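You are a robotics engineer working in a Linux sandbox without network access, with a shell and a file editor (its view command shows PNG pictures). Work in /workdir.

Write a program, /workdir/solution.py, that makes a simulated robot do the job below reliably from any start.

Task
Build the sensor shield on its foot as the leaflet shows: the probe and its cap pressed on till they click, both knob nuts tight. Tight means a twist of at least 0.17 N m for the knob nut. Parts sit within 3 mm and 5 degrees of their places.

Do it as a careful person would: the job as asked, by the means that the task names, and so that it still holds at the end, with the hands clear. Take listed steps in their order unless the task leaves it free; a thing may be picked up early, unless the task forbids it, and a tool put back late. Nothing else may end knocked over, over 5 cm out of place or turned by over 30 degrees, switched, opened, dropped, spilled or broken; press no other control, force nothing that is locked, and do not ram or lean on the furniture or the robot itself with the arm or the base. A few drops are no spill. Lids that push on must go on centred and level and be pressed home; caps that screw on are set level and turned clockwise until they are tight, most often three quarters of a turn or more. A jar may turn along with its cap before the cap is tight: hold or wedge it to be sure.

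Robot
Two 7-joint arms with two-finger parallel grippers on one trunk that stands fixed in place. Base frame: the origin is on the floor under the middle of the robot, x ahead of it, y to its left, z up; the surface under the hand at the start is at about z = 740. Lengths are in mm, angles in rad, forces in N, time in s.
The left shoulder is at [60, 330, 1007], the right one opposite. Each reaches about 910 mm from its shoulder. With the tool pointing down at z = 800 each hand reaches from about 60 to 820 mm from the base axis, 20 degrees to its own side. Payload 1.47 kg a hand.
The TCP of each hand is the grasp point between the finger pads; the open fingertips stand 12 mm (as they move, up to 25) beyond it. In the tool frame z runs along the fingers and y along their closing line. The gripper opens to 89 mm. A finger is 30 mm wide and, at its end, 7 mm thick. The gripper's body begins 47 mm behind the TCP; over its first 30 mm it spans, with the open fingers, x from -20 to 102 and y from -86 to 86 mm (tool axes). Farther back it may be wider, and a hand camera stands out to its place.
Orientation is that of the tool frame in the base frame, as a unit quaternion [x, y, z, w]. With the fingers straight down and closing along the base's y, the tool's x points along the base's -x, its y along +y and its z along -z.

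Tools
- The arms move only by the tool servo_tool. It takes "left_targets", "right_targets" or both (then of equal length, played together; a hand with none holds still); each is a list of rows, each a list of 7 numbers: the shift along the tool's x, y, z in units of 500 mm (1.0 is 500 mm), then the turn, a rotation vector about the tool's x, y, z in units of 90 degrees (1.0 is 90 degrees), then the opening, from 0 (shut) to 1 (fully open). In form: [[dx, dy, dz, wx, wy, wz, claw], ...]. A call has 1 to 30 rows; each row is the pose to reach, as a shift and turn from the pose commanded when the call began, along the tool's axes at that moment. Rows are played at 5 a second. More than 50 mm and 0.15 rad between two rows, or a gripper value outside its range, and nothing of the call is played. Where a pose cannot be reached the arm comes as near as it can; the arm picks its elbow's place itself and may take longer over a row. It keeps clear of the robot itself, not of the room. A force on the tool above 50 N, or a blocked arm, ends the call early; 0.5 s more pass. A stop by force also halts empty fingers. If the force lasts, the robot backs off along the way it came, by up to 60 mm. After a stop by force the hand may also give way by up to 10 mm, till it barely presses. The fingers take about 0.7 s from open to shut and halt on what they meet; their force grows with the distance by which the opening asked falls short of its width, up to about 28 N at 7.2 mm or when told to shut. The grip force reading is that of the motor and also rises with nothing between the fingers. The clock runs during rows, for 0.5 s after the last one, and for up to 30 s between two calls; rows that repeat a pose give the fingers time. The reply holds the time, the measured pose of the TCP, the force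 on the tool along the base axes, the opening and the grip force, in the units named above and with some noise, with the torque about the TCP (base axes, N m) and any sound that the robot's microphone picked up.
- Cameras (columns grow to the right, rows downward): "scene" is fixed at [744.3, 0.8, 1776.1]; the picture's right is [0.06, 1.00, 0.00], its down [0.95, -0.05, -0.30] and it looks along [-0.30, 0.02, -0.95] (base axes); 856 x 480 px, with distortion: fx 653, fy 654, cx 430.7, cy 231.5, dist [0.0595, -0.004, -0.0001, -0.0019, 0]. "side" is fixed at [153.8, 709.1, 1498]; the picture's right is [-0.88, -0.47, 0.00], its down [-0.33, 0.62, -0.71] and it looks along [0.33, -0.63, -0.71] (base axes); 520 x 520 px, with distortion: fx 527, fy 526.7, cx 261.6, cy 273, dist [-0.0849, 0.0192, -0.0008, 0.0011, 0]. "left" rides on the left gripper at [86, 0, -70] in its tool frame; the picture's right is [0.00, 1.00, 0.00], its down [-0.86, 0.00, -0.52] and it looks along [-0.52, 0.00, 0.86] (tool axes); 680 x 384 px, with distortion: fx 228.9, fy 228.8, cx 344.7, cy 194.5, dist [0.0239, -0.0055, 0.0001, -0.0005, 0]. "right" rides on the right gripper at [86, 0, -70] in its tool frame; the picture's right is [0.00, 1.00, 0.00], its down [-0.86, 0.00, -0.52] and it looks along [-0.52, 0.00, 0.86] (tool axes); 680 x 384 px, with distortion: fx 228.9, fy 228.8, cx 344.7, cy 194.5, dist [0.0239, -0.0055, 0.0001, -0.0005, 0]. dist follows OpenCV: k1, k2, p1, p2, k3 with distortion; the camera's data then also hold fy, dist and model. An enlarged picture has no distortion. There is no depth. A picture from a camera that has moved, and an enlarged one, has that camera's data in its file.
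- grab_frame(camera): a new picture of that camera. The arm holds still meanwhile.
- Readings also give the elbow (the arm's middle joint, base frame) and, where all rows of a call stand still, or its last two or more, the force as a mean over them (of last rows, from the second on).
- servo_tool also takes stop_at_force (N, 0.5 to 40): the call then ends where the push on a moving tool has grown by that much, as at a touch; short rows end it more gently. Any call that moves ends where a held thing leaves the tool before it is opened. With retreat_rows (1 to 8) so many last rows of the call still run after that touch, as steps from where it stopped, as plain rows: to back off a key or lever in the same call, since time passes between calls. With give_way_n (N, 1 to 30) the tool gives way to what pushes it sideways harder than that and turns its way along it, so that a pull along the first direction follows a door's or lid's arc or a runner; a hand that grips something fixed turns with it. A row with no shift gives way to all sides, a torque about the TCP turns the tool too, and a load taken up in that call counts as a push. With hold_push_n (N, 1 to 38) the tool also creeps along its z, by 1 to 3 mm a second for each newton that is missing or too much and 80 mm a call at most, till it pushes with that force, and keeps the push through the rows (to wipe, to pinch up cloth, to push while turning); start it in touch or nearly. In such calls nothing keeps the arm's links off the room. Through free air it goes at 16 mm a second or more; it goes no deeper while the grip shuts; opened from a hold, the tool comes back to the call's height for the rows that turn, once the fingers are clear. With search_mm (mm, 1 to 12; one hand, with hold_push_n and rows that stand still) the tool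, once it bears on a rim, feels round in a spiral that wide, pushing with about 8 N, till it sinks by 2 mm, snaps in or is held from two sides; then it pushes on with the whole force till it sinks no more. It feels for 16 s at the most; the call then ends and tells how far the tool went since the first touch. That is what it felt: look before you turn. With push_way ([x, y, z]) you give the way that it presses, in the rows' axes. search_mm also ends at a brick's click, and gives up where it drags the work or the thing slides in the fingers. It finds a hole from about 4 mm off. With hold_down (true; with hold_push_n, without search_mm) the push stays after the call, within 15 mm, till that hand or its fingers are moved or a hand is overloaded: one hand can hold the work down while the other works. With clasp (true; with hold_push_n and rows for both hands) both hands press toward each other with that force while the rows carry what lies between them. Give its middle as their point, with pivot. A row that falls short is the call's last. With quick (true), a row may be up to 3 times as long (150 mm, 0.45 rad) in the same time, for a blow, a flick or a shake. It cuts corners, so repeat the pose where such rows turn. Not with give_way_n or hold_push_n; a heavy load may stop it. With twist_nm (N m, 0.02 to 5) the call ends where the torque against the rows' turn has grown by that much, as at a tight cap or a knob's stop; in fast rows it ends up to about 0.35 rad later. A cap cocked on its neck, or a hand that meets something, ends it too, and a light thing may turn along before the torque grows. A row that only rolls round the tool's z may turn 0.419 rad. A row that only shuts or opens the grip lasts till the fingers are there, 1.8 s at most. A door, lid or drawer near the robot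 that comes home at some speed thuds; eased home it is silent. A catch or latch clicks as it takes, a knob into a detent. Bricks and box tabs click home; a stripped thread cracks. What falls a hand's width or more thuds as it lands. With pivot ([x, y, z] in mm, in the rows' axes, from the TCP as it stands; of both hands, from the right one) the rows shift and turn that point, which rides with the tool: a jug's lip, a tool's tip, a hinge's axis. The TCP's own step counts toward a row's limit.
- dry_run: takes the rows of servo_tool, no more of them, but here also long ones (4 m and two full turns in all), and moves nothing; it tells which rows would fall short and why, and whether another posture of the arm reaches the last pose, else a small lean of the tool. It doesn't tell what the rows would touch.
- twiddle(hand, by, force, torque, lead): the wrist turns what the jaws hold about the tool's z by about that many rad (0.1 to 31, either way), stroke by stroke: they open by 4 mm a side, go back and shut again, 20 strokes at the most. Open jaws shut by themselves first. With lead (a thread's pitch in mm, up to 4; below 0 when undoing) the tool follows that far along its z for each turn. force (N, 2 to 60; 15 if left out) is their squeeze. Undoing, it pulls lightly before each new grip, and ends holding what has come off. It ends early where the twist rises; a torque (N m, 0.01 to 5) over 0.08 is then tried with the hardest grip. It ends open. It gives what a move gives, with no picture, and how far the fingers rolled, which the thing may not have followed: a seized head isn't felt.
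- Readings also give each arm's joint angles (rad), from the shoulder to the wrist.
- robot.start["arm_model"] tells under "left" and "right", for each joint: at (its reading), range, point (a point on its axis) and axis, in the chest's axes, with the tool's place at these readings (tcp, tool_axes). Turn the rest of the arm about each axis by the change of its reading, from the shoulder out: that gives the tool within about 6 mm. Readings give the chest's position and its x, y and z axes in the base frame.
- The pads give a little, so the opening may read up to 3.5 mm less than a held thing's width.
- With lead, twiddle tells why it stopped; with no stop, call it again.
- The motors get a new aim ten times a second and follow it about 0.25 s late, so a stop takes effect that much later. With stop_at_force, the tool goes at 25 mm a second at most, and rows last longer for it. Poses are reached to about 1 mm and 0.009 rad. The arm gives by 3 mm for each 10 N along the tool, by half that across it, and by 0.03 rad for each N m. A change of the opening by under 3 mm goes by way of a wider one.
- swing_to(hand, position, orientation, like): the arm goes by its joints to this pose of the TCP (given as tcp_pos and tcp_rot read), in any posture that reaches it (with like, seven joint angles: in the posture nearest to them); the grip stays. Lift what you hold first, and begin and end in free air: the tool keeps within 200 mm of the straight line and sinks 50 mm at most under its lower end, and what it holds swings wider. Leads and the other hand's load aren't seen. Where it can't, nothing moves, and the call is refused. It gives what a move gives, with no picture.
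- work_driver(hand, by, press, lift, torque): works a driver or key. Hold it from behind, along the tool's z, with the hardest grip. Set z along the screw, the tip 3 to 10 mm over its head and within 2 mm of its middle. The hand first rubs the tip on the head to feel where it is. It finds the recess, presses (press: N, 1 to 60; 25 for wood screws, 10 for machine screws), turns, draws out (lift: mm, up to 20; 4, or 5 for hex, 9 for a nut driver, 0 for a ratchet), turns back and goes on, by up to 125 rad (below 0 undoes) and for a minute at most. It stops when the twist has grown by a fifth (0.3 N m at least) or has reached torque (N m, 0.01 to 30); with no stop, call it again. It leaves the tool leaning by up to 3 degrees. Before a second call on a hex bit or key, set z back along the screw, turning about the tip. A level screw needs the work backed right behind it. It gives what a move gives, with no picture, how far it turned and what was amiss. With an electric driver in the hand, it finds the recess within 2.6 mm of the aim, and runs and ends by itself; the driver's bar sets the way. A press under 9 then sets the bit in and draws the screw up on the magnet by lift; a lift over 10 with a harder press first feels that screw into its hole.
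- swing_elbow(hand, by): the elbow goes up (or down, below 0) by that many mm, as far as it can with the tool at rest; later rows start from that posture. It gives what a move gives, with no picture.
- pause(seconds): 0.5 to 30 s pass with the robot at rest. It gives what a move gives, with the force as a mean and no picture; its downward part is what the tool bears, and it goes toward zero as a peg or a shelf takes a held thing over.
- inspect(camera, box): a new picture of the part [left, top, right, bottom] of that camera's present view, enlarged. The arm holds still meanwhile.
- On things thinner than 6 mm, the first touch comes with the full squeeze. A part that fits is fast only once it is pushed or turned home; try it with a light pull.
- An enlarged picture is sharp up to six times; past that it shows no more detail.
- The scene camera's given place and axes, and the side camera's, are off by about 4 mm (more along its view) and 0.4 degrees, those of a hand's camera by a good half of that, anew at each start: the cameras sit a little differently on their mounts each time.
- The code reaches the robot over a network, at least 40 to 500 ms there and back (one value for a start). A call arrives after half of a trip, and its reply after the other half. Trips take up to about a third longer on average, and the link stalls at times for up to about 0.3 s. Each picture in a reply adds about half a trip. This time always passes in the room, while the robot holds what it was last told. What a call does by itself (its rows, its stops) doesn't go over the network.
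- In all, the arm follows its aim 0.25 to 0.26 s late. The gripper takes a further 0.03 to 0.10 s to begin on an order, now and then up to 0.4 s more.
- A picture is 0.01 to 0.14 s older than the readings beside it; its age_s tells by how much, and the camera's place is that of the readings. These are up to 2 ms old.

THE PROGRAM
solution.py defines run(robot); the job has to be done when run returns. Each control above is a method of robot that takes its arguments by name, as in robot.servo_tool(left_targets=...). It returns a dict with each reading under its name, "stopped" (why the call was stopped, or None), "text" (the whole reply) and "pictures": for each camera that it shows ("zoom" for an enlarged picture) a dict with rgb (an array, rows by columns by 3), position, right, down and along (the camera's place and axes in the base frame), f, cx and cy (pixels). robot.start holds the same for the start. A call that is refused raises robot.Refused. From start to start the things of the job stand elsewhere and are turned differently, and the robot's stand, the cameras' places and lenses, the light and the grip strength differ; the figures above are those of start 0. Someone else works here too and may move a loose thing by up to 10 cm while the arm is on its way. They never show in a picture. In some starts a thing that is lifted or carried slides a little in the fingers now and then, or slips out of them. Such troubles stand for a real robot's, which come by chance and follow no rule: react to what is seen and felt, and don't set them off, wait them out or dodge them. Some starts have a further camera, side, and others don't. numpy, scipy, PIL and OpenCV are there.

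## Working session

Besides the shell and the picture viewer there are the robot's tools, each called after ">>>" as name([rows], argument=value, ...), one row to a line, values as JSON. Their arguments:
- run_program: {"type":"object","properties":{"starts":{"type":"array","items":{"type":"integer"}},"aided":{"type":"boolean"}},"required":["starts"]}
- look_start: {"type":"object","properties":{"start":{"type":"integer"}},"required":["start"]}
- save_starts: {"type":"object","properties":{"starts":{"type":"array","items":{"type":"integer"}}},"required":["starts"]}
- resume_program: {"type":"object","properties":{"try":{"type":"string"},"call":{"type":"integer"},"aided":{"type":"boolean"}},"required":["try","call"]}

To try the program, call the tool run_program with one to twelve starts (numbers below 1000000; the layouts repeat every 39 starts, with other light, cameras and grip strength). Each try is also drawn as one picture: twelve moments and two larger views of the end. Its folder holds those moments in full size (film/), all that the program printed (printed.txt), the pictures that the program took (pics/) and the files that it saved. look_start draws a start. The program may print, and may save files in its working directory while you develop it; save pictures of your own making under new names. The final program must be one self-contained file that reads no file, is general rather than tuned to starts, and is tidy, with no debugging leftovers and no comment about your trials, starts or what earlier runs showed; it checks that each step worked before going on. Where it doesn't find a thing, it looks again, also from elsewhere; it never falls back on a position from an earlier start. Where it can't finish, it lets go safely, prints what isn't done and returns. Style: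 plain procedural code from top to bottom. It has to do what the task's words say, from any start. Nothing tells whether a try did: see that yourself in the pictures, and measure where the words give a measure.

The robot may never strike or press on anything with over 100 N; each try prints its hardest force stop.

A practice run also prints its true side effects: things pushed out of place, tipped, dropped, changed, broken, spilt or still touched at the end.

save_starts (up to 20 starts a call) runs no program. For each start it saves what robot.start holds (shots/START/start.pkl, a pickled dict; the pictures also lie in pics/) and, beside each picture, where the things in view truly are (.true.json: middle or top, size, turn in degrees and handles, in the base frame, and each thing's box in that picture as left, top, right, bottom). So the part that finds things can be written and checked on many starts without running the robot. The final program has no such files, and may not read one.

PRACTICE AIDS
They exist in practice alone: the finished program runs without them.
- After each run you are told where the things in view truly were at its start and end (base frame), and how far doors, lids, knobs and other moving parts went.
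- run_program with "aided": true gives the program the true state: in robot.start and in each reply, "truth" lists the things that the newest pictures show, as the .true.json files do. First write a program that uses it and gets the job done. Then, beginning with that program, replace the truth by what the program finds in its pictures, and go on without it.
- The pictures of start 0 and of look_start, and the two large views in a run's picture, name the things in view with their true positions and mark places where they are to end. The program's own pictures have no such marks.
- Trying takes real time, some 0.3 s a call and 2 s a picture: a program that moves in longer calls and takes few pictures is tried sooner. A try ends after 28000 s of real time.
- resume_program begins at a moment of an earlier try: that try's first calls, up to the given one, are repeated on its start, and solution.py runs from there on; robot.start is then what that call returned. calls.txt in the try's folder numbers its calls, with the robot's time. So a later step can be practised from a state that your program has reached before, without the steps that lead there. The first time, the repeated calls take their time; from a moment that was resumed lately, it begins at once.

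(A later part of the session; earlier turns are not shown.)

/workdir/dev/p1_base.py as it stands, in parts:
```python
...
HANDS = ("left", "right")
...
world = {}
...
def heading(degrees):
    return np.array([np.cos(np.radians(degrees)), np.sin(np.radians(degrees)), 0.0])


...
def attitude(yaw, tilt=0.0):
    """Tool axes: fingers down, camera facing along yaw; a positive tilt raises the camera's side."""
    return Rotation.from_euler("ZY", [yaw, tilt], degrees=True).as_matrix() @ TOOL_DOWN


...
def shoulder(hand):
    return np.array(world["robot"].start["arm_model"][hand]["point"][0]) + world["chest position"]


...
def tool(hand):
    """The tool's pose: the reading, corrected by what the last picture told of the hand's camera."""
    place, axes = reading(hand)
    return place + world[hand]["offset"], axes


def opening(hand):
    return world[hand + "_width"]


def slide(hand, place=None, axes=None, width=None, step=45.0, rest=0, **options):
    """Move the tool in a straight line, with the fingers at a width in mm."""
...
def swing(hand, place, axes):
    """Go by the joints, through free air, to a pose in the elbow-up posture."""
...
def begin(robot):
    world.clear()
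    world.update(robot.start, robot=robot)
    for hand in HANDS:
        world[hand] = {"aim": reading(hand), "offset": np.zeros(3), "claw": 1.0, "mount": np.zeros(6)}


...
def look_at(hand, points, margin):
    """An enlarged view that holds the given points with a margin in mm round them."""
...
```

```bash
cd /workdir; ls -la . dev runs | head -100; cat dev/p1_base.py
```

```text
.:
total 44
drwxr-xr-x  7 agent agent 4096 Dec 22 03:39 .
drwxr-xr-x 22 root  root  4096 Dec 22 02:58 ..
drwxr-xr-x  2 agent agent 4096 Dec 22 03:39 dev
drwxr-xr-x  2 agent agent 4096 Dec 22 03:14 pics
drwxr-xr-x 24 agent agent 4096 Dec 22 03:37 runs
drwxr-xr-x 42 agent agent 4096 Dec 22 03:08 shots
-rw-r--r--  1 agent agent 9952 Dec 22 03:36 solution.py
drwxr-xr-x  3 agent agent 4096 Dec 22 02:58 start0

dev:
total 60
drwxr-xr-x 2 agent agent 4096 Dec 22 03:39 .
drwxr-xr-x 7 agent agent 4096 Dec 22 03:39 ..
-rw-r--r-- 1 agent agent 1678 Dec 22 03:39 col.py
-rw-r--r-- 1 agent agent 1563 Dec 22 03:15 geo.py
-rw-r--r-- 1 agent agent 2549 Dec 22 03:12 lib0.py
-rw-r--r-- 1 agent agent 1407 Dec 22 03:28 lib1.py
-rw-r--r-- 1 agent agent  963 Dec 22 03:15 m1.py
-rw-r--r-- 1 agent agent 1056 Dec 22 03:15 m2.py
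-rw-r--r-- 1 agent agent 4137 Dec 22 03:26 m3.py
-rw-r--r-- 1 agent agent  732 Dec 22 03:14 mont.py
-rw-r--r-- 1 agent agent 8468 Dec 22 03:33 p1_base.py
-rw-r--r-- 1 agent agent  871 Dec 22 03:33 t_ik.py

runs:
total 96
drwxr-xr-x 24 agent agent 4096 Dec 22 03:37 .
drwxr-xr-x  7 agent agent 4096 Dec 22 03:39 ..
drwxr-xr-x  4 agent agent 4096 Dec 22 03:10 003_start10
drwxr-xr-x  4 agent agent 4096 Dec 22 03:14 004_start0
drwxr-xr-x  4 agent agent 4096 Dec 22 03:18 005_start11
drwxr-xr-x  4 agent agent 4096 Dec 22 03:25 006_start10
drwxr-xr-x  4 agent agent 4096 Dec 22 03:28 007_start0
drwxr-xr-x  4 agent agent 4096 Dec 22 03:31 008_start0
drwxr-xr-x  4 agent agent 4096 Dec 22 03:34 009_start14
drwxr-xr-x  4 agent agent 4096 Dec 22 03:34 009_start19
drwxr-xr-x  4 agent agent 4096 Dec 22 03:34 009_start34
drwxr-xr-x  4 agent agent 4096 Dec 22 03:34 009_start6
drwxr-xr-x  4 agent agent 4096 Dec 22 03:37 010_start10
drwxr-xr-x  4 agent agent 4096 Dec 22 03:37 010_start14
drwxr-xr-x  4 agent agent 4096 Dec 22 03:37 010_start16
drwxr-xr-x  4 agent agent 4096 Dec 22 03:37 010_start17
drwxr-xr-x  4 agent agent 4096 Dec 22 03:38 010_start19
drwxr-xr-x  4 agent agent 4096 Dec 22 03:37 010_start21
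drwxr-xr-x  4 agent agent 4096 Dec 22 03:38 010_start33
drwxr-xr-x  4 agent agent 4096 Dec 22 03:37 010_start34
drwxr-xr-x  4 agent agent 4096 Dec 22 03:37 010_start36
drwxr-xr-x  4 agent agent 4096 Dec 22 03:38 010_start37
drwxr-xr-x  4 agent agent 4096 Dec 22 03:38 010_start4
drwxr-xr-x  4 agent agent 4096 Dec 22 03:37 010_start6
import cv2
import numpy as np
from scipy import ndimage
from scipy.optimize import least_squares
from scipy.spatial.transform import Rotation

HANDS = ("left", "right")
UP = np.array([0.0, 0.0, 1.0])
TOOL_DOWN = np.diag([-1.0, 1.0, -1.0])
CAMERA_PLACE = np.array([86.0, 0.0, -70.0])
CAMERA_AXES = np.array([[0.0, -0.8558, -0.5173], [1.0, 0.0, 0.0], [0.0, -0.5173, 0.8558]])
FULL_OPENING = 89.0
TABLE_Z = 740.0
MAT_Z = 751.0

world = {}


class Trouble(Exception):
    """A step did not go as it should."""


# ---------------------------------------------------------------- geometry

def unit(v):
    return v / np.linalg.norm(v, axis=-1, keepdims=True)


def heading(degrees):
    return np.array([np.cos(np.radians(degrees)), np.sin(np.radians(degrees)), 0.0])


def bearing(v):
    return float(np.degrees(np.arctan2(v[1], v[0])))


def turn(rotation_vector):
    return Rotation.from_rotvec(rotation_vector).as_matrix()


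def turn_between(a, b):
    """Rotation vector, in the base frame, that takes the axes a to the axes b."""
    return Rotation.from_matrix(b @ a.T).as_rotvec()


def attitude(yaw, tilt=0.0):
    """Tool axes: fingers down, camera facing along yaw; a positive tilt raises the camera's side."""
    return Rotation.from_euler("ZY", [yaw, tilt], degrees=True).as_matrix() @ TOOL_DOWN


# ---------------------------------------------------------------- kinematics

def forward(hand, joints):
    """Tool place, tool axes and Jacobian at the given joint angles."""
    model = world["robot"].start["arm_model"][hand]
    axes, shift = np.eye(3), np.array(world["chest position"])
    points, spins = [], []
    steps = turn(np.array(model["axis"]) * (joints - model["at"])[:, None])
    for point, axis, step in zip(np.array(model["point"]), model["axis"], steps):
        points.append(axes @ point + shift)
        spins.append(axes @ axis)
        shift = shift + axes @ (point - step @ point)
        axes = axes @ step
    place = axes @ model["tcp"] + shift
    jacobian = np.vstack([np.cross(spins, place - np.array(points)).T, 300 * np.array(spins).T])
    return place, axes @ np.array(model["tool_axes"]).T, jacobian


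def shoulder(hand):
    return np.array(world["robot"].start["arm_model"][hand]["point"][0]) + world["chest position"]


def posture(hand, place, axes):
    """Elbow-up joint angles for a tool pose, clear of the joints' limits, or None."""
    side = 1.0 if hand == "right" else -1.0
    flange = place - 247 * axes[:, 2] - shoulder(hand)
    if np.linalg.norm(flange) > 722:
        return None
    azimuth = bearing(flange)
    roll = (bearing(np.cross(axes[:, 1], UP)) - azimuth) % 360
    lean = np.arctan2(axes[:, 2] @ heading(azimuth), -axes[2, 2])
    joints = np.array([side * np.radians(azimuth), 0.2, 0.0, 1.8, 0.0, 1.3 - lean, side * np.radians(180 - roll)])
    for step in range(60):
        now, now_axes, jacobian = forward(hand, joints)
        miss = np.r_[place - now, 300 * turn_between(now_axes, axes)]
        if np.linalg.norm(miss) < 0.3 and step > 8:
            low, high = np.array(world["robot"].start["arm_model"][hand]["range"]).T
            return joints if min((joints - low).min(), (high - joints).min()) > 0.12 and joints[3] > 0.5 else None
        inverse = jacobian.T @ np.linalg.inv(jacobian @ jacobian.T + 100 * np.eye(6))
        pull = -0.3 * joints * [0, 0, 1, 0, 0.3, 0, 0] * (step < 12)
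        change = inverse @ (miss - jacobian @ pull) + pull
        joints = joints + change / max(1.0, np.abs(change).max() / 0.3)
    return None


# ---------------------------------------------------------------- motion

def call(control, **arguments):
    """Run one control of the robot and keep its readings."""
    reply = getattr(world["robot"], control)(**arguments)
    world.update((name, value) for name, value in reply.items() if name.startswith(HANDS + ("chest",)))
    return reply


def reading(hand):
    return np.array(world[hand + "_tcp_pos"]), Rotation.from_quat(world[hand + "_tcp_rot"]).as_matrix()


def tool(hand):
    """The tool's pose: the reading, corrected by what the last picture told of the hand's camera."""
    place, axes = reading(hand)
    return place + world[hand]["offset"], axes


def opening(hand):
    return world[hand + "_width"]


def slide(hand, place=None, axes=None, width=None, step=45.0, rest=0, **options):
    """Move the tool in a straight line, with the fingers at a width in mm."""
    arm = world[hand]
    if width is not None:
        arm["claw"] = float(np.clip(width / FULL_OPENING, 0, 1))
    start, start_axes = arm["aim"]
    goal = start if place is None else place - arm["offset"]
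    goal_axes = start_axes if axes is None else axes
    shift, twist = start_axes.T @ (goal - start), start_axes.T @ turn_between(start_axes, goal_axes)
    count = int(np.clip(np.ceil(max(np.linalg.norm(shift) / step, np.linalg.norm(twist) / 0.14)), 1, 30 - rest))
    shares = np.minimum(np.arange(1, count + rest + 1) / count, 1.0)
    rows = [np.r_[shift * share / 500, twist * share / (np.pi / 2), arm["claw"]].tolist() for share in shares]
    reply = call("servo_tool", **{hand + "_targets": rows}, **options)
    arm["aim"] = reading(hand) if reply["stopped"] or "hold_push_n" in options else (goal, goal_axes)
    return reply


def swing(hand, place, axes):
    """Go by the joints, through free air, to a pose in the elbow-up posture."""
    arm = world[hand]
    joints = posture(hand, place, axes)
    if joints is None:
        raise Trouble(f"the {hand} hand cannot reach {place.round()}")
    goal = place - arm["offset"]
    reply = call("swing_to", hand=hand, position=goal.tolist(),
                 orientation=Rotation.from_matrix(axes).as_quat().tolist(), like=joints.tolist())
    arm["aim"] = reading(hand) if reply["stopped"] else (goal, axes)
    return reply


def begin(robot):
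    world.clear()
    world.update(robot.start, robot=robot)
    for hand in HANDS:
        world[hand] = {"aim": reading(hand), "offset": np.zeros(3), "claw": 1.0, "mount": np.zeros(6)}


# ---------------------------------------------------------------- cameras

def project(view, points):
    """Pixels of base-frame points in a view."""
    local = (points - view["position"]) @ view["axes"]
    plane = local[..., :2] / np.maximum(local[..., 2:], 1.0)
    if "dist" in view:
        square = np.minimum((plane ** 2).sum(-1, keepdims=True), 3.5)
        plane = plane * (1 + view["dist"][0] * square + view["dist"][1] * square ** 2)
    return plane * view["f"] + [view["cx"], view["cy"]]


def sight(view, pixels):
    """Directions of the rays through pixels of an enlarged view."""
    plane = (np.asarray(pixels) - [view["cx"], view["cy"]]) / view["f"]
    return unit(np.concatenate([plane, np.ones_like(plane[..., :1])], -1) @ view["axes"].T)


def at_height(view, pixels, z):
    rays = sight(view, pixels)
    return view["position"] + rays * (z - view["position"][2]) / rays[..., 2:]


def mounted(picture, mount):
    """A picture as a view, with the camera's pose corrected for how it sits on its mount."""
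    axes = np.column_stack([picture["right"], picture["down"], picture["along"]])
    return dict(picture, position=picture["position"] + axes @ mount[:3],
                axes=axes @ turn(mount[3:] / 1000), picture=picture)


def enlarge(hand, box):
    """An enlarged view from a hand's camera; the camera's place also tells the tool's pose."""
    picture = call("inspect", camera=hand, box=[float(edge) for edge in box])["pictures"]["zoom"]
    view = mounted(picture, world[hand]["mount"])
    axes = mounted(picture, np.zeros(6))["axes"] @ CAMERA_AXES.T
    view["tool"] = picture["position"] - axes @ CAMERA_PLACE, axes
    world[hand]["offset"] = view["tool"][0] - reading(hand)[0]
    return view


def look_at(hand, points, margin):
    """An enlarged view that holds the given points with a margin in mm round them."""
    lens = world["robot"].start["pictures"][hand]
    place, axes = tool(hand)
    view = dict(lens, position=place + axes @ CAMERA_PLACE, axes=axes @ CAMERA_AXES)
    points = np.atleast_2d(points)
    pixels = project(view, (points[:, None] + margin * np.vstack([np.eye(3), -np.eye(3)])).reshape(-1, 3))
    size = np.array(lens["rgb"].shape[1::-1], float)
    half = size * np.clip((np.ptp(pixels, axis=0) / size).max(), 1 / 6, 1.0) / 2
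    middle = np.clip((pixels.min(0) + pixels.max(0)) / 2, half, size - half)
    return enlarge(hand, np.r_[middle - half, middle + half])
```

```bash
cd /workdir; diff dev/p1_base.py solution.py; cat dev/mont.py dev/col.py dev/t_ik.py; ls start0 start0/pics shots/0 shots/0/pics
```

```text
206a207,233
> import pickle,time
> def park(hand):
>     side=1 if hand=='left' else -1
>     place=shoulder(hand)+350*heading(side*45)+[0,0,20]
>     swing(hand,place,attitude(side*135))
> def run(robot):
>     begin(robot);t0=time.time()
>     out=open('o.txt','w')
>     xs,ys=np.meshgrid(np.arange(150,900,5.),np.arange(-600,700,5.));P=np.stack([xs,ys,xs*0+MAT_Z],-1)
>     G=np.zeros(xs.shape,bool)
>     for h in HANDS:
>         v=mounted(robot.start['pictures'][h],np.zeros(6));uv=project(v,P).astype(np.float32)
>         im=cv2.remap(v['rgb'],uv[...,0],uv[...,1],cv2.INTER_LINEAR).astype(float)+5
>         G|=(im[...,1]>1.1*im[...,0])&(im[...,1]>1.05*im[...,2])
>     G=ndimage.binary_opening(G,iterations=2);lab,n=ndimage.label(G);G=lab==np.bincount(lab[G]).argmax()
>     x0,x1,y0,y1=xs[G].min(),xs[G].max(),ys[G].min(),ys[G].max();print(x0,x1,y0,y1,file=out)
>     views=[];last=None
>     park('left');last='right'
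>     for dx,dy in ((-250,-330),(-60,-330),(-60,0),(-250,0),(-250,330),(-60,330)):
>         p=np.array([x1+dx,(y0+y1)/2+dy,1000.])
>         h='right' if p[1]<0 else 'left'
>         if h!=last: park(last);last=h
>         d=(p-shoulder(h))*[1,1,0];p-=unit(d)*max(0,np.linalg.norm(d)-640)
>         az=bearing(d)
>         r=swing(h,p,attitude(max(0,az+20) if h=='left' else min(0,az-20)));print(r['time'],r['stopped'],np.round(tool(h)[0]-p,1),file=out)
>         v=enlarge(h,[133,0,547,234]);v['hand']=h;views.append(v)
>     pickle.dump(views,open('views.pkl','wb'));print('real',time.time()-t0,file=out);out.close()
import sys,cv2,numpy as np,glob
def mont(ims,cols,out,scale=1):
    h=max(i.shape[0] for i in ims); w=max(i.shape[1] for i in ims)
    P=[cv2.copyMakeBorder(i,0,h-i.shape[0],0,w-i.shape[1],0) for i in ims]
    while len(P)%cols: P.append(np.zeros_like(P[0]))
    M=np.vstack([np.hstack(P[i:i+cols]) for i in range(0,len(P),cols)])
    if scale!=1: M=cv2.resize(M,None,fx=scale,fy=scale,interpolation=cv2.INTER_AREA if scale<1 else cv2.INTER_CUBIC)
    cv2.imwrite(out,M)
if __name__=='__main__':
    out,cols,scale=sys.argv[1],int(sys.argv[2]),float(sys.argv[3])
    ims=[]
    for f in sys.argv[4:]:
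        i=cv2.imread(f); cv2.putText(i,f.split('/')[-1][:-4],(4,18),0,0.6,(0,0,255),2); ims.append(i)
    mont(ims,cols,out,scale)
import pickle,glob,json,sys
exec(open('dev/p1_base.py').read())
np.set_printoptions(suppress=True,precision=2,linewidth=170)
def truth(s):
    T={}
    for f in glob.glob(f'shots/{s%39}/pics/*.true.json'):
        for t in json.load(open(f))['things']: T[(t['name'],tuple(t['centre']))]=t
    return list(T.values())
def feat(c): 
    l=np.log(c); return np.stack([l[...,0]-l[...,1],l[...,2]-l[...,1],l.mean(-1)],-1)
if __name__=='__main__':
  for d in sorted(glob.glob('runs/010*')):
    s=int(d.split('start')[1]);V=pickle.load(open(d+'/views.pkl','rb'));T=truth(s)
    o=np.array(max([t['centre'] for t in T if t['name']=='louvre ring'],key=lambda c:c[0]+c[1]))-[585,385,763]
    for h in HANDS:
        vs=[v for v in V if v['hand']==h];px=np.concatenate([v['rgb'].reshape(-1,3) for v in vs]).astype(float)+4
        g=np.median(px[(px[:,1]>1.12*px[:,0])&(px[:,1]>1.05*px[:,2])],0)
        def at(P):
            out=[]
            for v in vs:
                im=cv2.blur(v['rgb'],(3,3))+4.
                for p in P:
                    u=project(v,np.array(p,float))
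                    if 3<u[0]<676 and 3<u[1]<380: out.append(im[int(u[1]),int(u[0])]/g)
            return np.median(feat(np.array(out)),0) if out else np.zeros(3)*np.nan
        print(s,h[0],g.round(),'wood',at([o+[330,y,740] for y in range(-300,400,37)]),'spacer',at([np.array(t['centre'])+[a,b,7] for t in T if 'spacer' in t['name'] for a,b in((5,0),(-5,0),(0,5),(0,-5))]),'probe',at([t['centre'] for t in T if 'probe' in t['name']]),'foot',at([o+[530+a,70,767] for a in(-30,30)]),'white',at([np.array(t['centre'])+[a,a,1] for t in T if 'ring' in t['name'] or 'roof' in t['name'] for a in(25,-25)]))
import pickle,types,time,sys
exec(open('dev/p1_base.py').read())
rb=types.SimpleNamespace(start=pickle.load(open('shots/0/start.pkl','rb')));begin(rb)
np.set_printoptions(suppress=True,precision=2,linewidth=150)
for h in HANDS:
  s=1 if h=='right' else -1
  for p,psi,tilt in [([400,-300,930],180,0),([530,70,930],30,0),([230,-200,780],330,0),([230,-200,780],270,-30),([230,-200,780],90,-30),([230,-300,780],90,-30),([230,-300,780],180,0),([430,0,880],180,60),([630,190,880],180,60),([630,190,880],180,30),([530,70,880],180,90),([530,70,880],140,60),([700,-200,780],90,-30),([400,-100,780],20,-30),([400,-100,780],180,-30),([760,-300,780],180,0),([780,-300,780],180,0),([800,-300,780],180,20),([800,-300,780],20,-20)]:
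    p=np.array(p,float)*[1,s,1];t=time.time()
    q=posture(h,p,attitude(psi+bearing(p-shoulder(h)),tilt));print(h,p,psi,tilt,q,round(time.time()-t,3))
shots/0:
pics
start.pkl

shots/0/pics:
000_left.json
000_left.png
000_left.true.json
000_right.json
000_right.png
000_right.true.json
000_scene.json
000_scene.png
000_scene.true.json
000_side.json
000_side.png
000_side.true.json

start0:
pics

start0/pics:
000_left.json
000_left.png
000_right.json
000_right.png
000_scene.json
000_scene.png
000_side.json
000_side.png
```

View /workdir/start0/pics/000_scene.png

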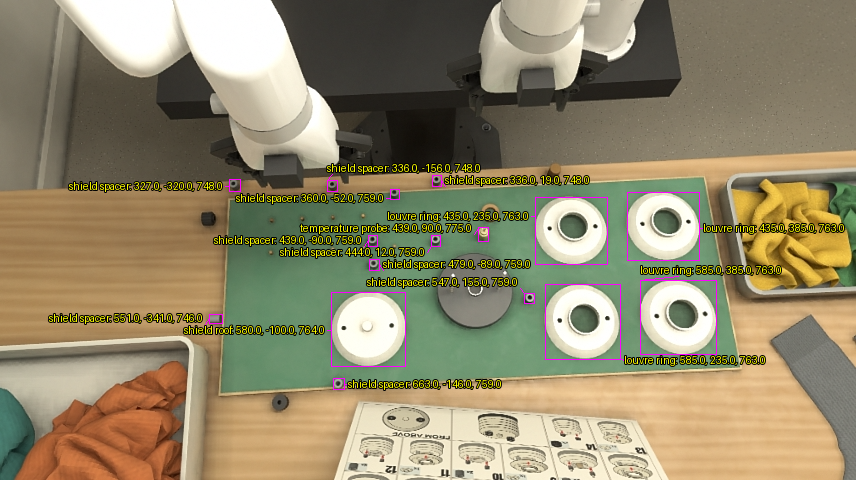

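```bash
cd /workdir; ls runs/010_start17 runs/010_start17/pics; python3 dev/mont.py /tmp/a.png 2 1 runs/010_start17/pics/*zoom*.png; python3 dev/mont.py /tmp/b.png 2 1 runs/010_start14/pics/*zoom*.png; ls runs/006_start10/pics | head -60
```

```text
runs/010_start17:
calls.txt
film
film.png
o.txt
pics
printed.txt
solution.py
views.pkl

runs/010_start17/pics:
000_left.json
000_left.png
000_right.json
000_right.png
000_scene.json
000_scene.png
000_side.json
000_side.png
003_zoom.json
003_zoom.png
006_zoom.json
006_zoom.png
009_zoom.json
009_zoom.png
012_zoom.json
012_zoom.png
014_zoom.json
014_zoom.png
016_zoom.json
016_zoom.png
000_left.json
000_left.png
000_right.json
000_right.png
000_scene.json
000_scene.png
000_side.json
000_side.png
003_zoom.json
003_zoom.png
005_zoom.json
005_zoom.png
007_zoom.json
007_zoom.png
008_zoom.json
008_zoom.png
011_zoom.json
011_zoom.png
012_zoom.json
012_zoom.png
015_zoom.json
015_zoom.png
016_zoom.json
016_zoom.png
019_zoom.json
019_zoom.png
020_zoom.json
020_zoom.png
024_zoom.json
024_zoom.png
025_zoom.json
025_zoom.png
029_zoom.json
029_zoom.png
030_zoom.json
030_zoom.png
033_zoom.json
033_zoom.png
034_zoom.json
034_zoom.png
035_zoom.json
035_zoom.png
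036_zoom.json
036_zoom.png
038_zoom.json
038_zoom.png
039_zoom.json
039_zoom.png
040_zoom.json
040_zoom.png
041_zoom.json
041_zoom.png
044_zoom.json
044_zoom.png
045_zoom.json
045_zoom.png
046_zoom.json
046_zoom.png
047_zoom.json
047_zoom.png
```

View /tmp/a.png

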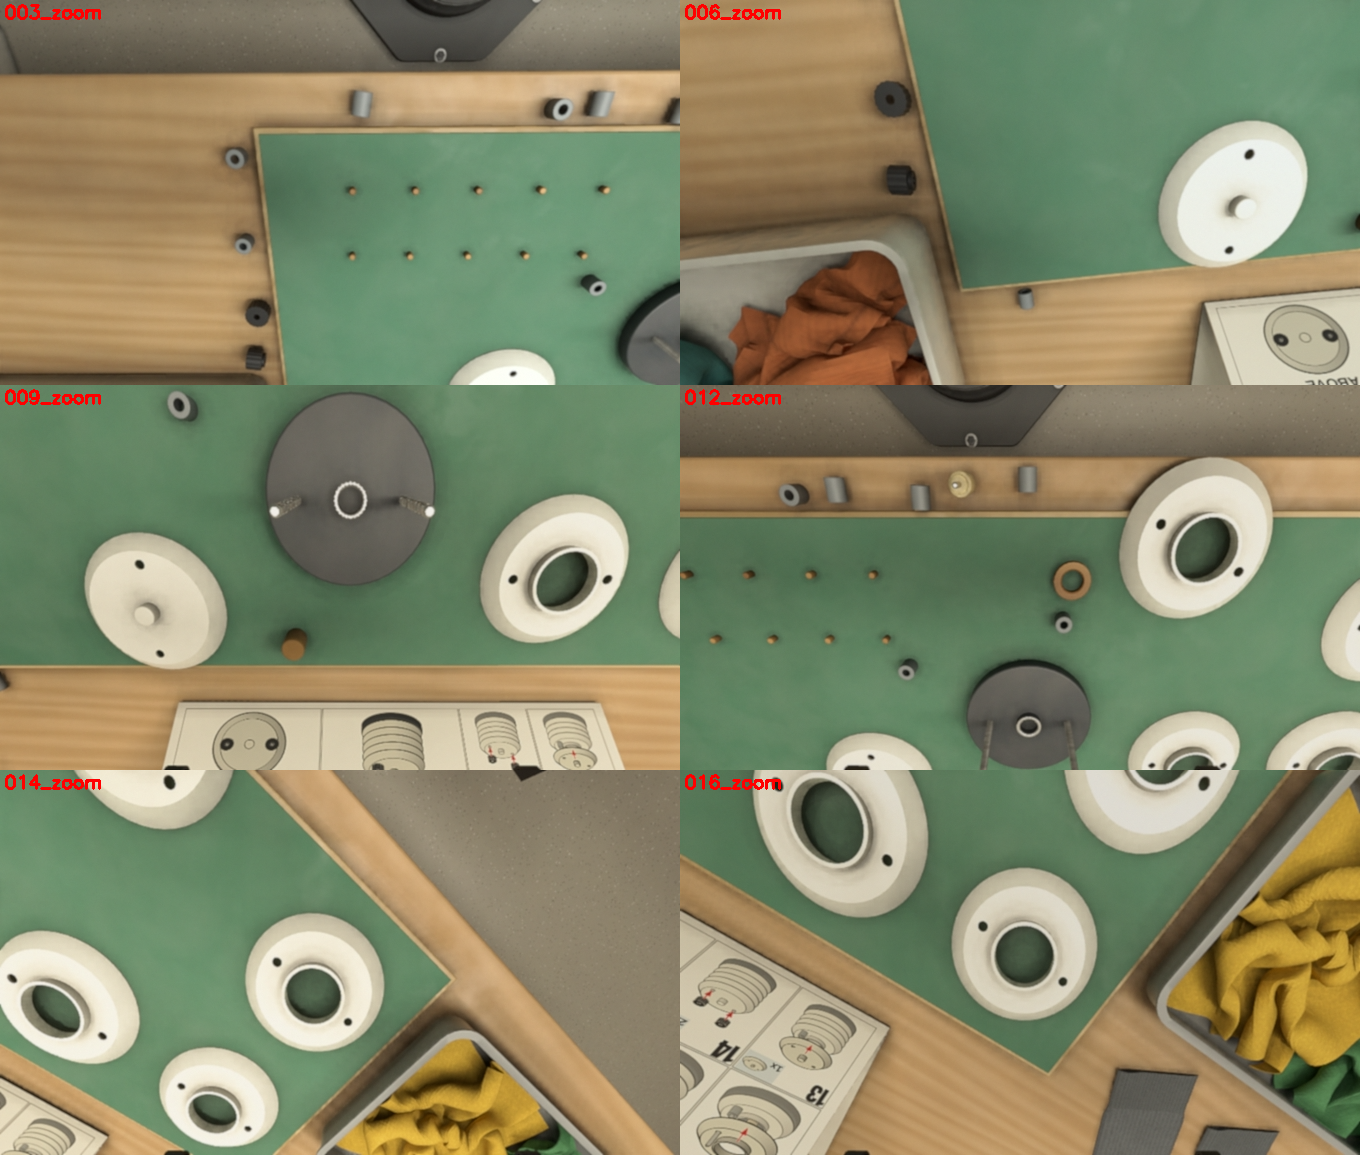

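```bash
cd /workdir; python3 dev/mont.py /tmp/c.png 3 0.7 runs/006_start10/pics/0{03,05,08,12,16,20,25,30,34,36,39,41,45,47}_zoom.png; cat runs/010_start17/printed.txt | tail -30
```

```text
(no output)
```

View /tmp/c.png

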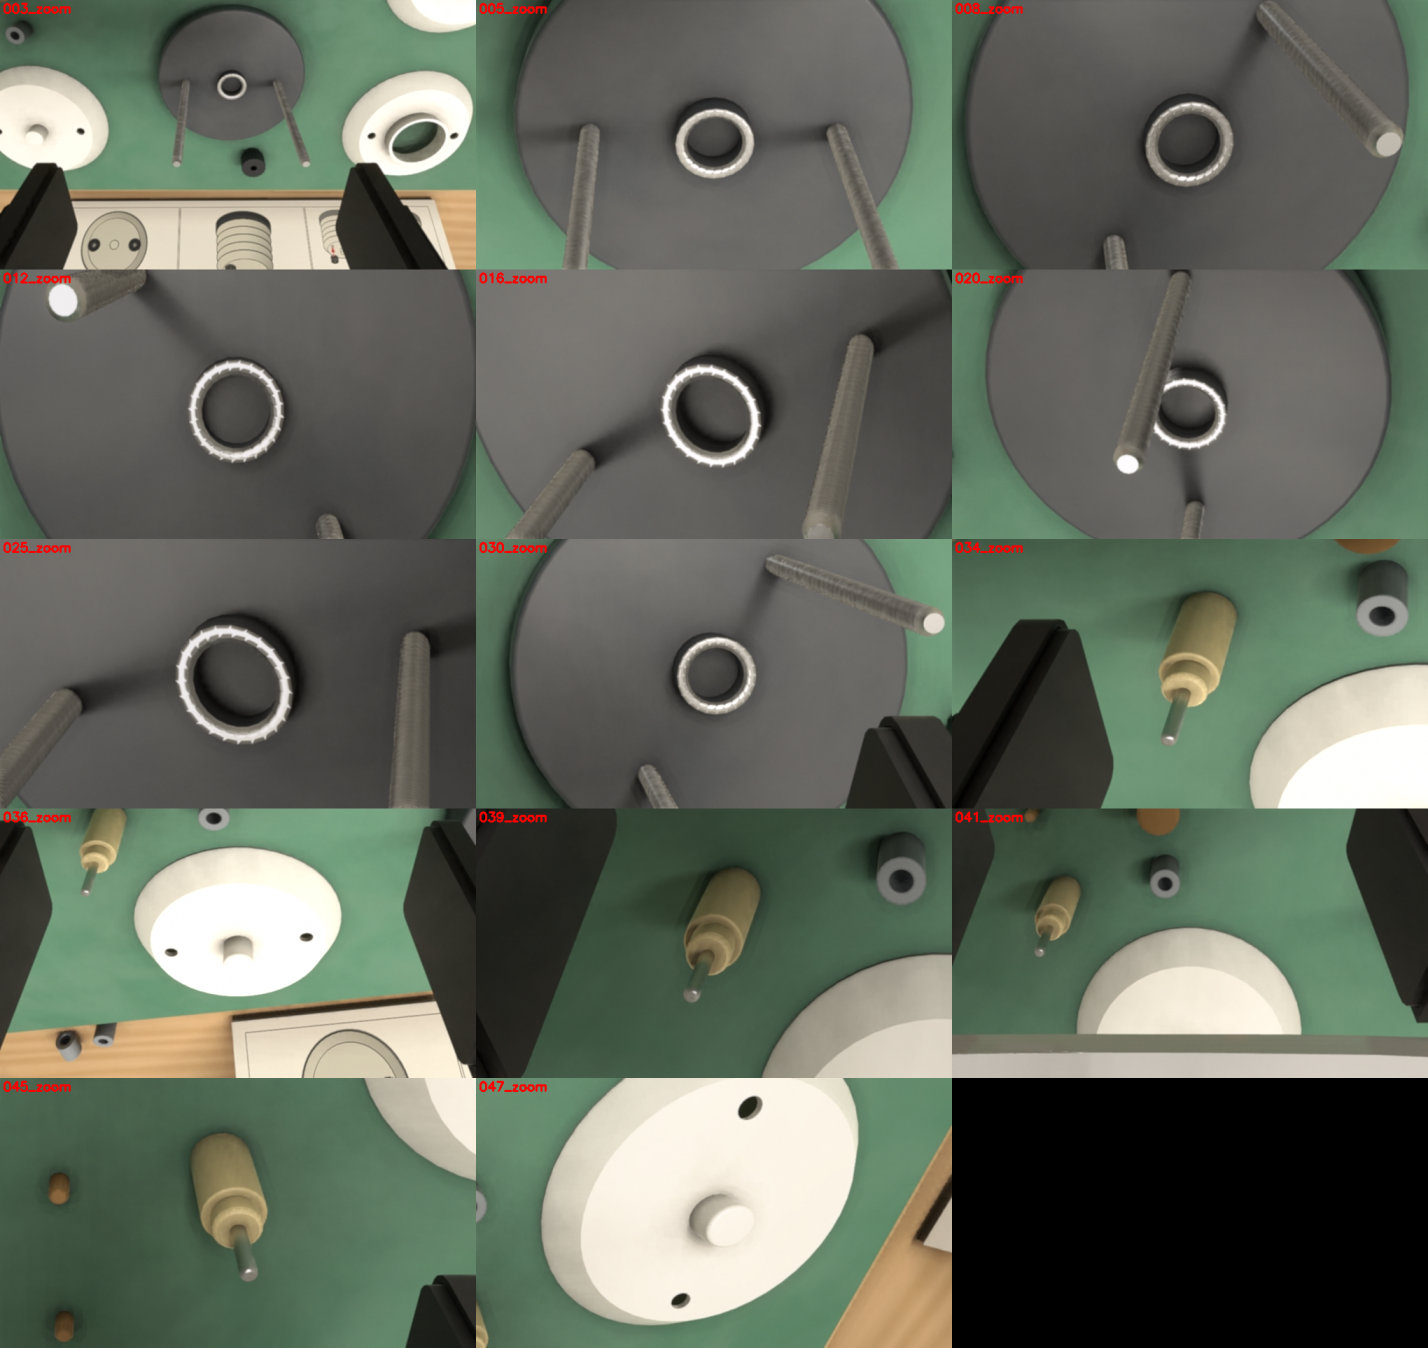

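```bash
cd /workdir; cat > dev/x1.py <<'EOF'

import pickle,time
LOG=[]
def say(*a):
    print(*a,file=world['out']);world['out'].flush()
def rep(tag,r,h):
    p,A=tool(h)
    extra={k:v for k,v in r.items() if not k.startswith(HANDS+('chest',)) and k not in('pictures','text','time','stopped','truth')}
    say(tag,'t',r['time'],p.round(1),'F',r.get(h+'_wrist_force'),'w',opening(h),'g',r.get(h+'_grasp_force'),r['stopped'],extra)
def shot(tag,h,pts,m):
    v=look_at(h,pts,m);v['tag']=tag;v['hand']=h;v['width']=opening(h);LOG.append(v);return v
def park(hand):
    side=1 if hand=='left' else -1
    swing(hand,shoulder(hand)+350*heading(side*45)+[0,0,20],attitude(side*135))
def go(h,p,A,**k):
    r=slide(h,np.array(p,float),A,**k);return r
def fine(h,p,A):
    p=np.array(p,float);goal=p.copy()
    for i in range(4):
        slide(h,goal,A);e=p-tool(h)[0]
        if np.linalg.norm(e[:2])<0.4:break
        goal=goal+0.6*e
    say(' fine',i,e.round(2));return goal-p
def pick(h,p,tipz,yaw,w,tag):
    A=attitude(yaw);p=np.array([p[0],p[1],tipz+25.])
    swing(h,p+[0,0,150],A);go(h,p+[0,0,60],A,width=w+16);shot(tag+'_pre',h,p-[0,0,20],35)
    rep('down',go(h,p,A,stop_at_force=4),h);rep('grip',go(h,p,A,width=0),h);shot(tag+'_grip',h,p-[0,0,15],25 if w<30 and 'roof' not in tag else 60)
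    go(h,p+[0,0,150],A)
def run(robot):
    begin(robot);world['out']=open('o.txt','w');np.set_printoptions(suppress=True)
    try:
        park('right');h='left';F=np.array([530.,70,0])
        pick(h,[439,90],764,90,16,'probe')
        A=attitude(90);go(h,F+[0,0,930],A);go(h,F+[0,0,764+25+23+12],A);v=shot('probe_over',h,F+[0,0,785],30)
        fine(h,F+[0,0,764+25+23+4],A);shot('probe_over2',h,F+[0,0,785],30)
        r=go(h,F+[0,0,764+25+10],A,stop_at_force=4);rep('touch',r,h);shot('probe_touch',h,F+[0,0,785],30)
        r=slide(h,rest=4,hold_push_n=20,search_mm=4);rep('search',r,h);say(r['text']);shot('probe_in',h,F+[0,0,785],30)
        r=slide(h,rest=6,hold_push_n=35);rep('press',r,h);say(r['text']);shot('probe_in2',h,F+[0,0,785],30)
        rep('open',slide(h,width=40),h);go(h,F+[0,0,930],A);shot('after',h,F+[0,0,800],60)
        for p,s,tag in (([547,155],1,'sp1'),([444,12],-1,'sp2')):
            pick(h,p,756,0,14,tag);A=attitude(0);R=F+[0,37*s,0]
            go(h,R+[0,0,869+30+10],A);shot(tag+'_over',h,R+[0,0,878],22)
            fine(h,R+[0,0,869+30+3],A);shot(tag+'_over2',h,R+[0,0,878],22)
            r=go(h,R+[0,0,869+30-12],A,stop_at_force=3);rep('touch',r,h);shot(tag+'_touch',h,R+[0,0,878],22)
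            if r['stopped']:
                r=slide(h,rest=4,hold_push_n=8,search_mm=4);rep('search',r,h);say(r['text'])
            else:
                rep('lower',go(h,R+[0,0,869+30-55],A,stop_at_force=5),h)
            rep('open',slide(h,width=30),h);go(h,R+[0,0,950],A);shot(tag+'after',h,F+[0,0,800],60)
        pick(h,[435,235],767,90,49,'ring');A=attitude(90)
        go(h,F+[0,0,869+30+30],A);shot('ring_over',h,F+[0,0,878],60)
        fine(h,F+[0,0,869+30+3],A);shot('ring_over2',h,F+[0,0,878],60)
        r=go(h,F+[0,0,869+5],A,stop_at_force=3);rep('touch',r,h);shot('ring_touch',h,F+[0,0,878],60)
        if r['stopped']:
            r=slide(h,rest=4,hold_push_n=8,search_mm=4);rep('search',r,h);say(r['text'])
        rep('lower',go(h,F+[0,0,800],A,stop_at_force=6),h)
        rep('open',slide(h,width=65),h);go(h,F+[0,0,950],A);shot('ringafter',h,F+[0,0,800],60)
    finally:
        pickle.dump(LOG,open('views.pkl','wb'))
EOF
cat dev/p1_base.py dev/x1.py > solution.py; python3 - <<'EOF'
import json,glob
T={}
for f in glob.glob('/workdir/shots/0/pics/*.true.json'):
    for t in json.load(open(f))['things']: T[(t['name'],tuple(t['centre']))]=t
for t in T.values(): print({k:v for k,v in t.items() if k!='box'})
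EOF
```

```text
{'name': 'shield spacer', 'centre': [327.0, -320.0, 748.0], 'size': [14.0, 14.0, 16.0], 'yaw': 9.0, 'tilt': 0, 'foot_top_z': [740.0, 756.0]}
{'name': 'shield spacer', 'centre': [547.0, 155.0, 759.0], 'size': [14.0, 14.0, 16.0], 'yaw': 97.0, 'tilt': 0, 'foot_top_z': [751.0, 767.0]}
{'name': 'louvre ring', 'centre': [435.0, 235.0, 763.0], 'size': [116.0, 116.0, 24.0], 'yaw': -90.0, 'tilt': 0, 'foot_top_z': [751.0, 775.0]}
{'name': 'shield spacer', 'centre': [439.0, -90.0, 759.0], 'size': [14.0, 14.0, 16.0], 'yaw': 155.0, 'tilt': 0, 'foot_top_z': [751.0, 767.0]}
{'name': 'shield spacer', 'centre': [479.0, -89.0, 759.0], 'size': [14.0, 14.0, 16.0], 'yaw': -63.0, 'tilt': 0, 'foot_top_z': [751.0, 767.0]}
{'name': 'louvre ring', 'centre': [435.0, 385.0, 763.0], 'size': [116.0, 116.0, 24.0], 'yaw': -90.0, 'tilt': 0, 'foot_top_z': [751.0, 775.0]}
{'name': 'shield spacer', 'centre': [551.0, -341.0, 746.0], 'size': [14.0, 14.0, 16.0], 'yaw': -2.0, 'tilt': 90, 'foot_top_z': [737.0, 756.0]}
{'name': 'shield spacer', 'centre': [444.0, 12.0, 759.0], 'size': [14.0, 14.0, 16.0], 'yaw': 118.0, 'tilt': 0, 'foot_top_z': [751.0, 767.0]}
{'name': 'louvre ring', 'centre': [585.0, 235.0, 763.0], 'size': [116.0, 116.0, 24.0], 'yaw': -90.0, 'tilt': 0, 'foot_top_z': [751.0, 775.0]}
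{'name': 'shield spacer', 'centre': [360.0, -52.0, 759.0], 'size': [14.0, 14.0, 16.0], 'yaw': -97.0, 'tilt': 0, 'foot_top_z': [751.0, 767.0]}
{'name': 'shield spacer', 'centre': [336.0, 19.0, 748.0], 'size': [14.0, 14.0, 16.0], 'yaw': -129.0, 'tilt': 0, 'foot_top_z': [740.0, 756.0]}
{'name': 'louvre ring', 'centre': [585.0, 385.0, 763.0], 'size': [116.0, 116.0, 24.0], 'yaw': -90.0, 'tilt': 0, 'foot_top_z': [751.0, 775.0]}
{'name': 'shield spacer', 'centre': [663.0, -146.0, 759.0], 'size': [14.0, 14.0, 16.0], 'yaw': -131.0, 'tilt': 0, 'foot_top_z': [751.0, 767.0]}
{'name': 'shield spacer', 'centre': [336.0, -156.0, 748.0], 'size': [14.0, 14.0, 16.0], 'yaw': -26.0, 'tilt': 0, 'foot_top_z': [740.0, 756.0]}
{'name': 'shield roof', 'centre': [580.0, -100.0, 764.0], 'size': [116.0, 116.0, 27.0], 'yaw': -90.0, 'tilt': 0, 'foot_top_z': [751.0, 777.0]}
{'name': 'temperature probe', 'centre': [439.0, 90.0, 775.0], 'size': [16.0, 16.0, 48.0], 'yaw': 111.0, 'tilt': 0, 'foot_top_z': [751.0, 799.0]}
```

>>> run_program(starts=[0])

```text
start 0: the program ran to its end; ended at 107 s after 82 calls; force stops 1, the hardest at 55 N; side effects: none; picture: runs/011_start0/film.png
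truly, at the start (base frame, mm): shield spacer middle [327.0, -320.0, 748.0], turned 9.0 degrees; shield spacer middle [547.0, 155.0, 759.0], turned 97.0 degrees; louvre ring middle [435.0, 235.0, 763.0], turned -90.0 degrees; shield spacer middle [439.0, -90.0, 759.0], turned 155.0 degrees; shield spacer middle [479.0, -89.0, 759.0], turned -63.0 degrees; louvre ring middle [435.0, 385.0, 763.0], turned -90.0 degrees; shield spacer middle [551.0, -341.0, 746.0], turned -2.0 degrees; shield spacer middle [444.0, 12.0, 759.0], turned 118.0 degrees; louvre ring middle [585.0, 235.0, 763.0], turned -90.0 degrees; shield spacer middle [360.0, -52.0, 759.0], turned -97.0 degrees; shield spacer middle [336.0, 19.0, 748.0], turned -129.0 degrees; louvre ring middle [585.0, 385.0, 763.0], turned -90.0 degrees; shield spacer middle [663.0, -146.0, 759.0], turned -131.0 degrees; shield spacer middle [336.0, -156.0, 748.0], turned -26.0 degrees; shield roof middle [580.0, -100.0, 764.0], turned -90.0 degrees; temperature probe middle [439.0, 90.0, 775.0], turned 111.0 degrees
truly, at the end (base frame, mm): shield spacer middle [327.0, -320.0, 748.0], turned 9.0 degrees; shield spacer middle [547.0, 155.0, 759.0], turned 97.0 degrees; louvre ring middle [531.0, 70.0, 782.0], turned -90.0 degrees; shield spacer middle [439.0, -90.0, 759.0], turned 155.0 degrees; shield spacer middle [479.0, -89.0, 759.0], turned -63.0 degrees; louvre ring middle [435.0, 385.0, 763.0], turned -90.0 degrees; shield spacer middle [551.0, -341.0, 746.0], turned -2.0 degrees; shield spacer middle [530.0, 33.0, 775.0], turned 97.0 degrees; louvre ring middle [585.0, 235.0, 763.0], turned -90.0 degrees; shield spacer middle [360.0, -52.0, 759.0], turned -97.0 degrees; shield spacer middle [336.0,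 19.0, 748.0], turned -129.0 degrees; louvre ring middle [585.0, 385.0, 763.0], turned -90.0 degrees; shield spacer middle [663.0, -146.0, 759.0], turned -131.0 degrees; shield spacer middle [336.0, -156.0, 748.0], turned -26.0 degrees; shield roof middle [580.0, -100.0, 764.0], turned -90.0 degrees; temperature probe middle [531.0, 70.0, 791.0], turned 112.0 degrees
```

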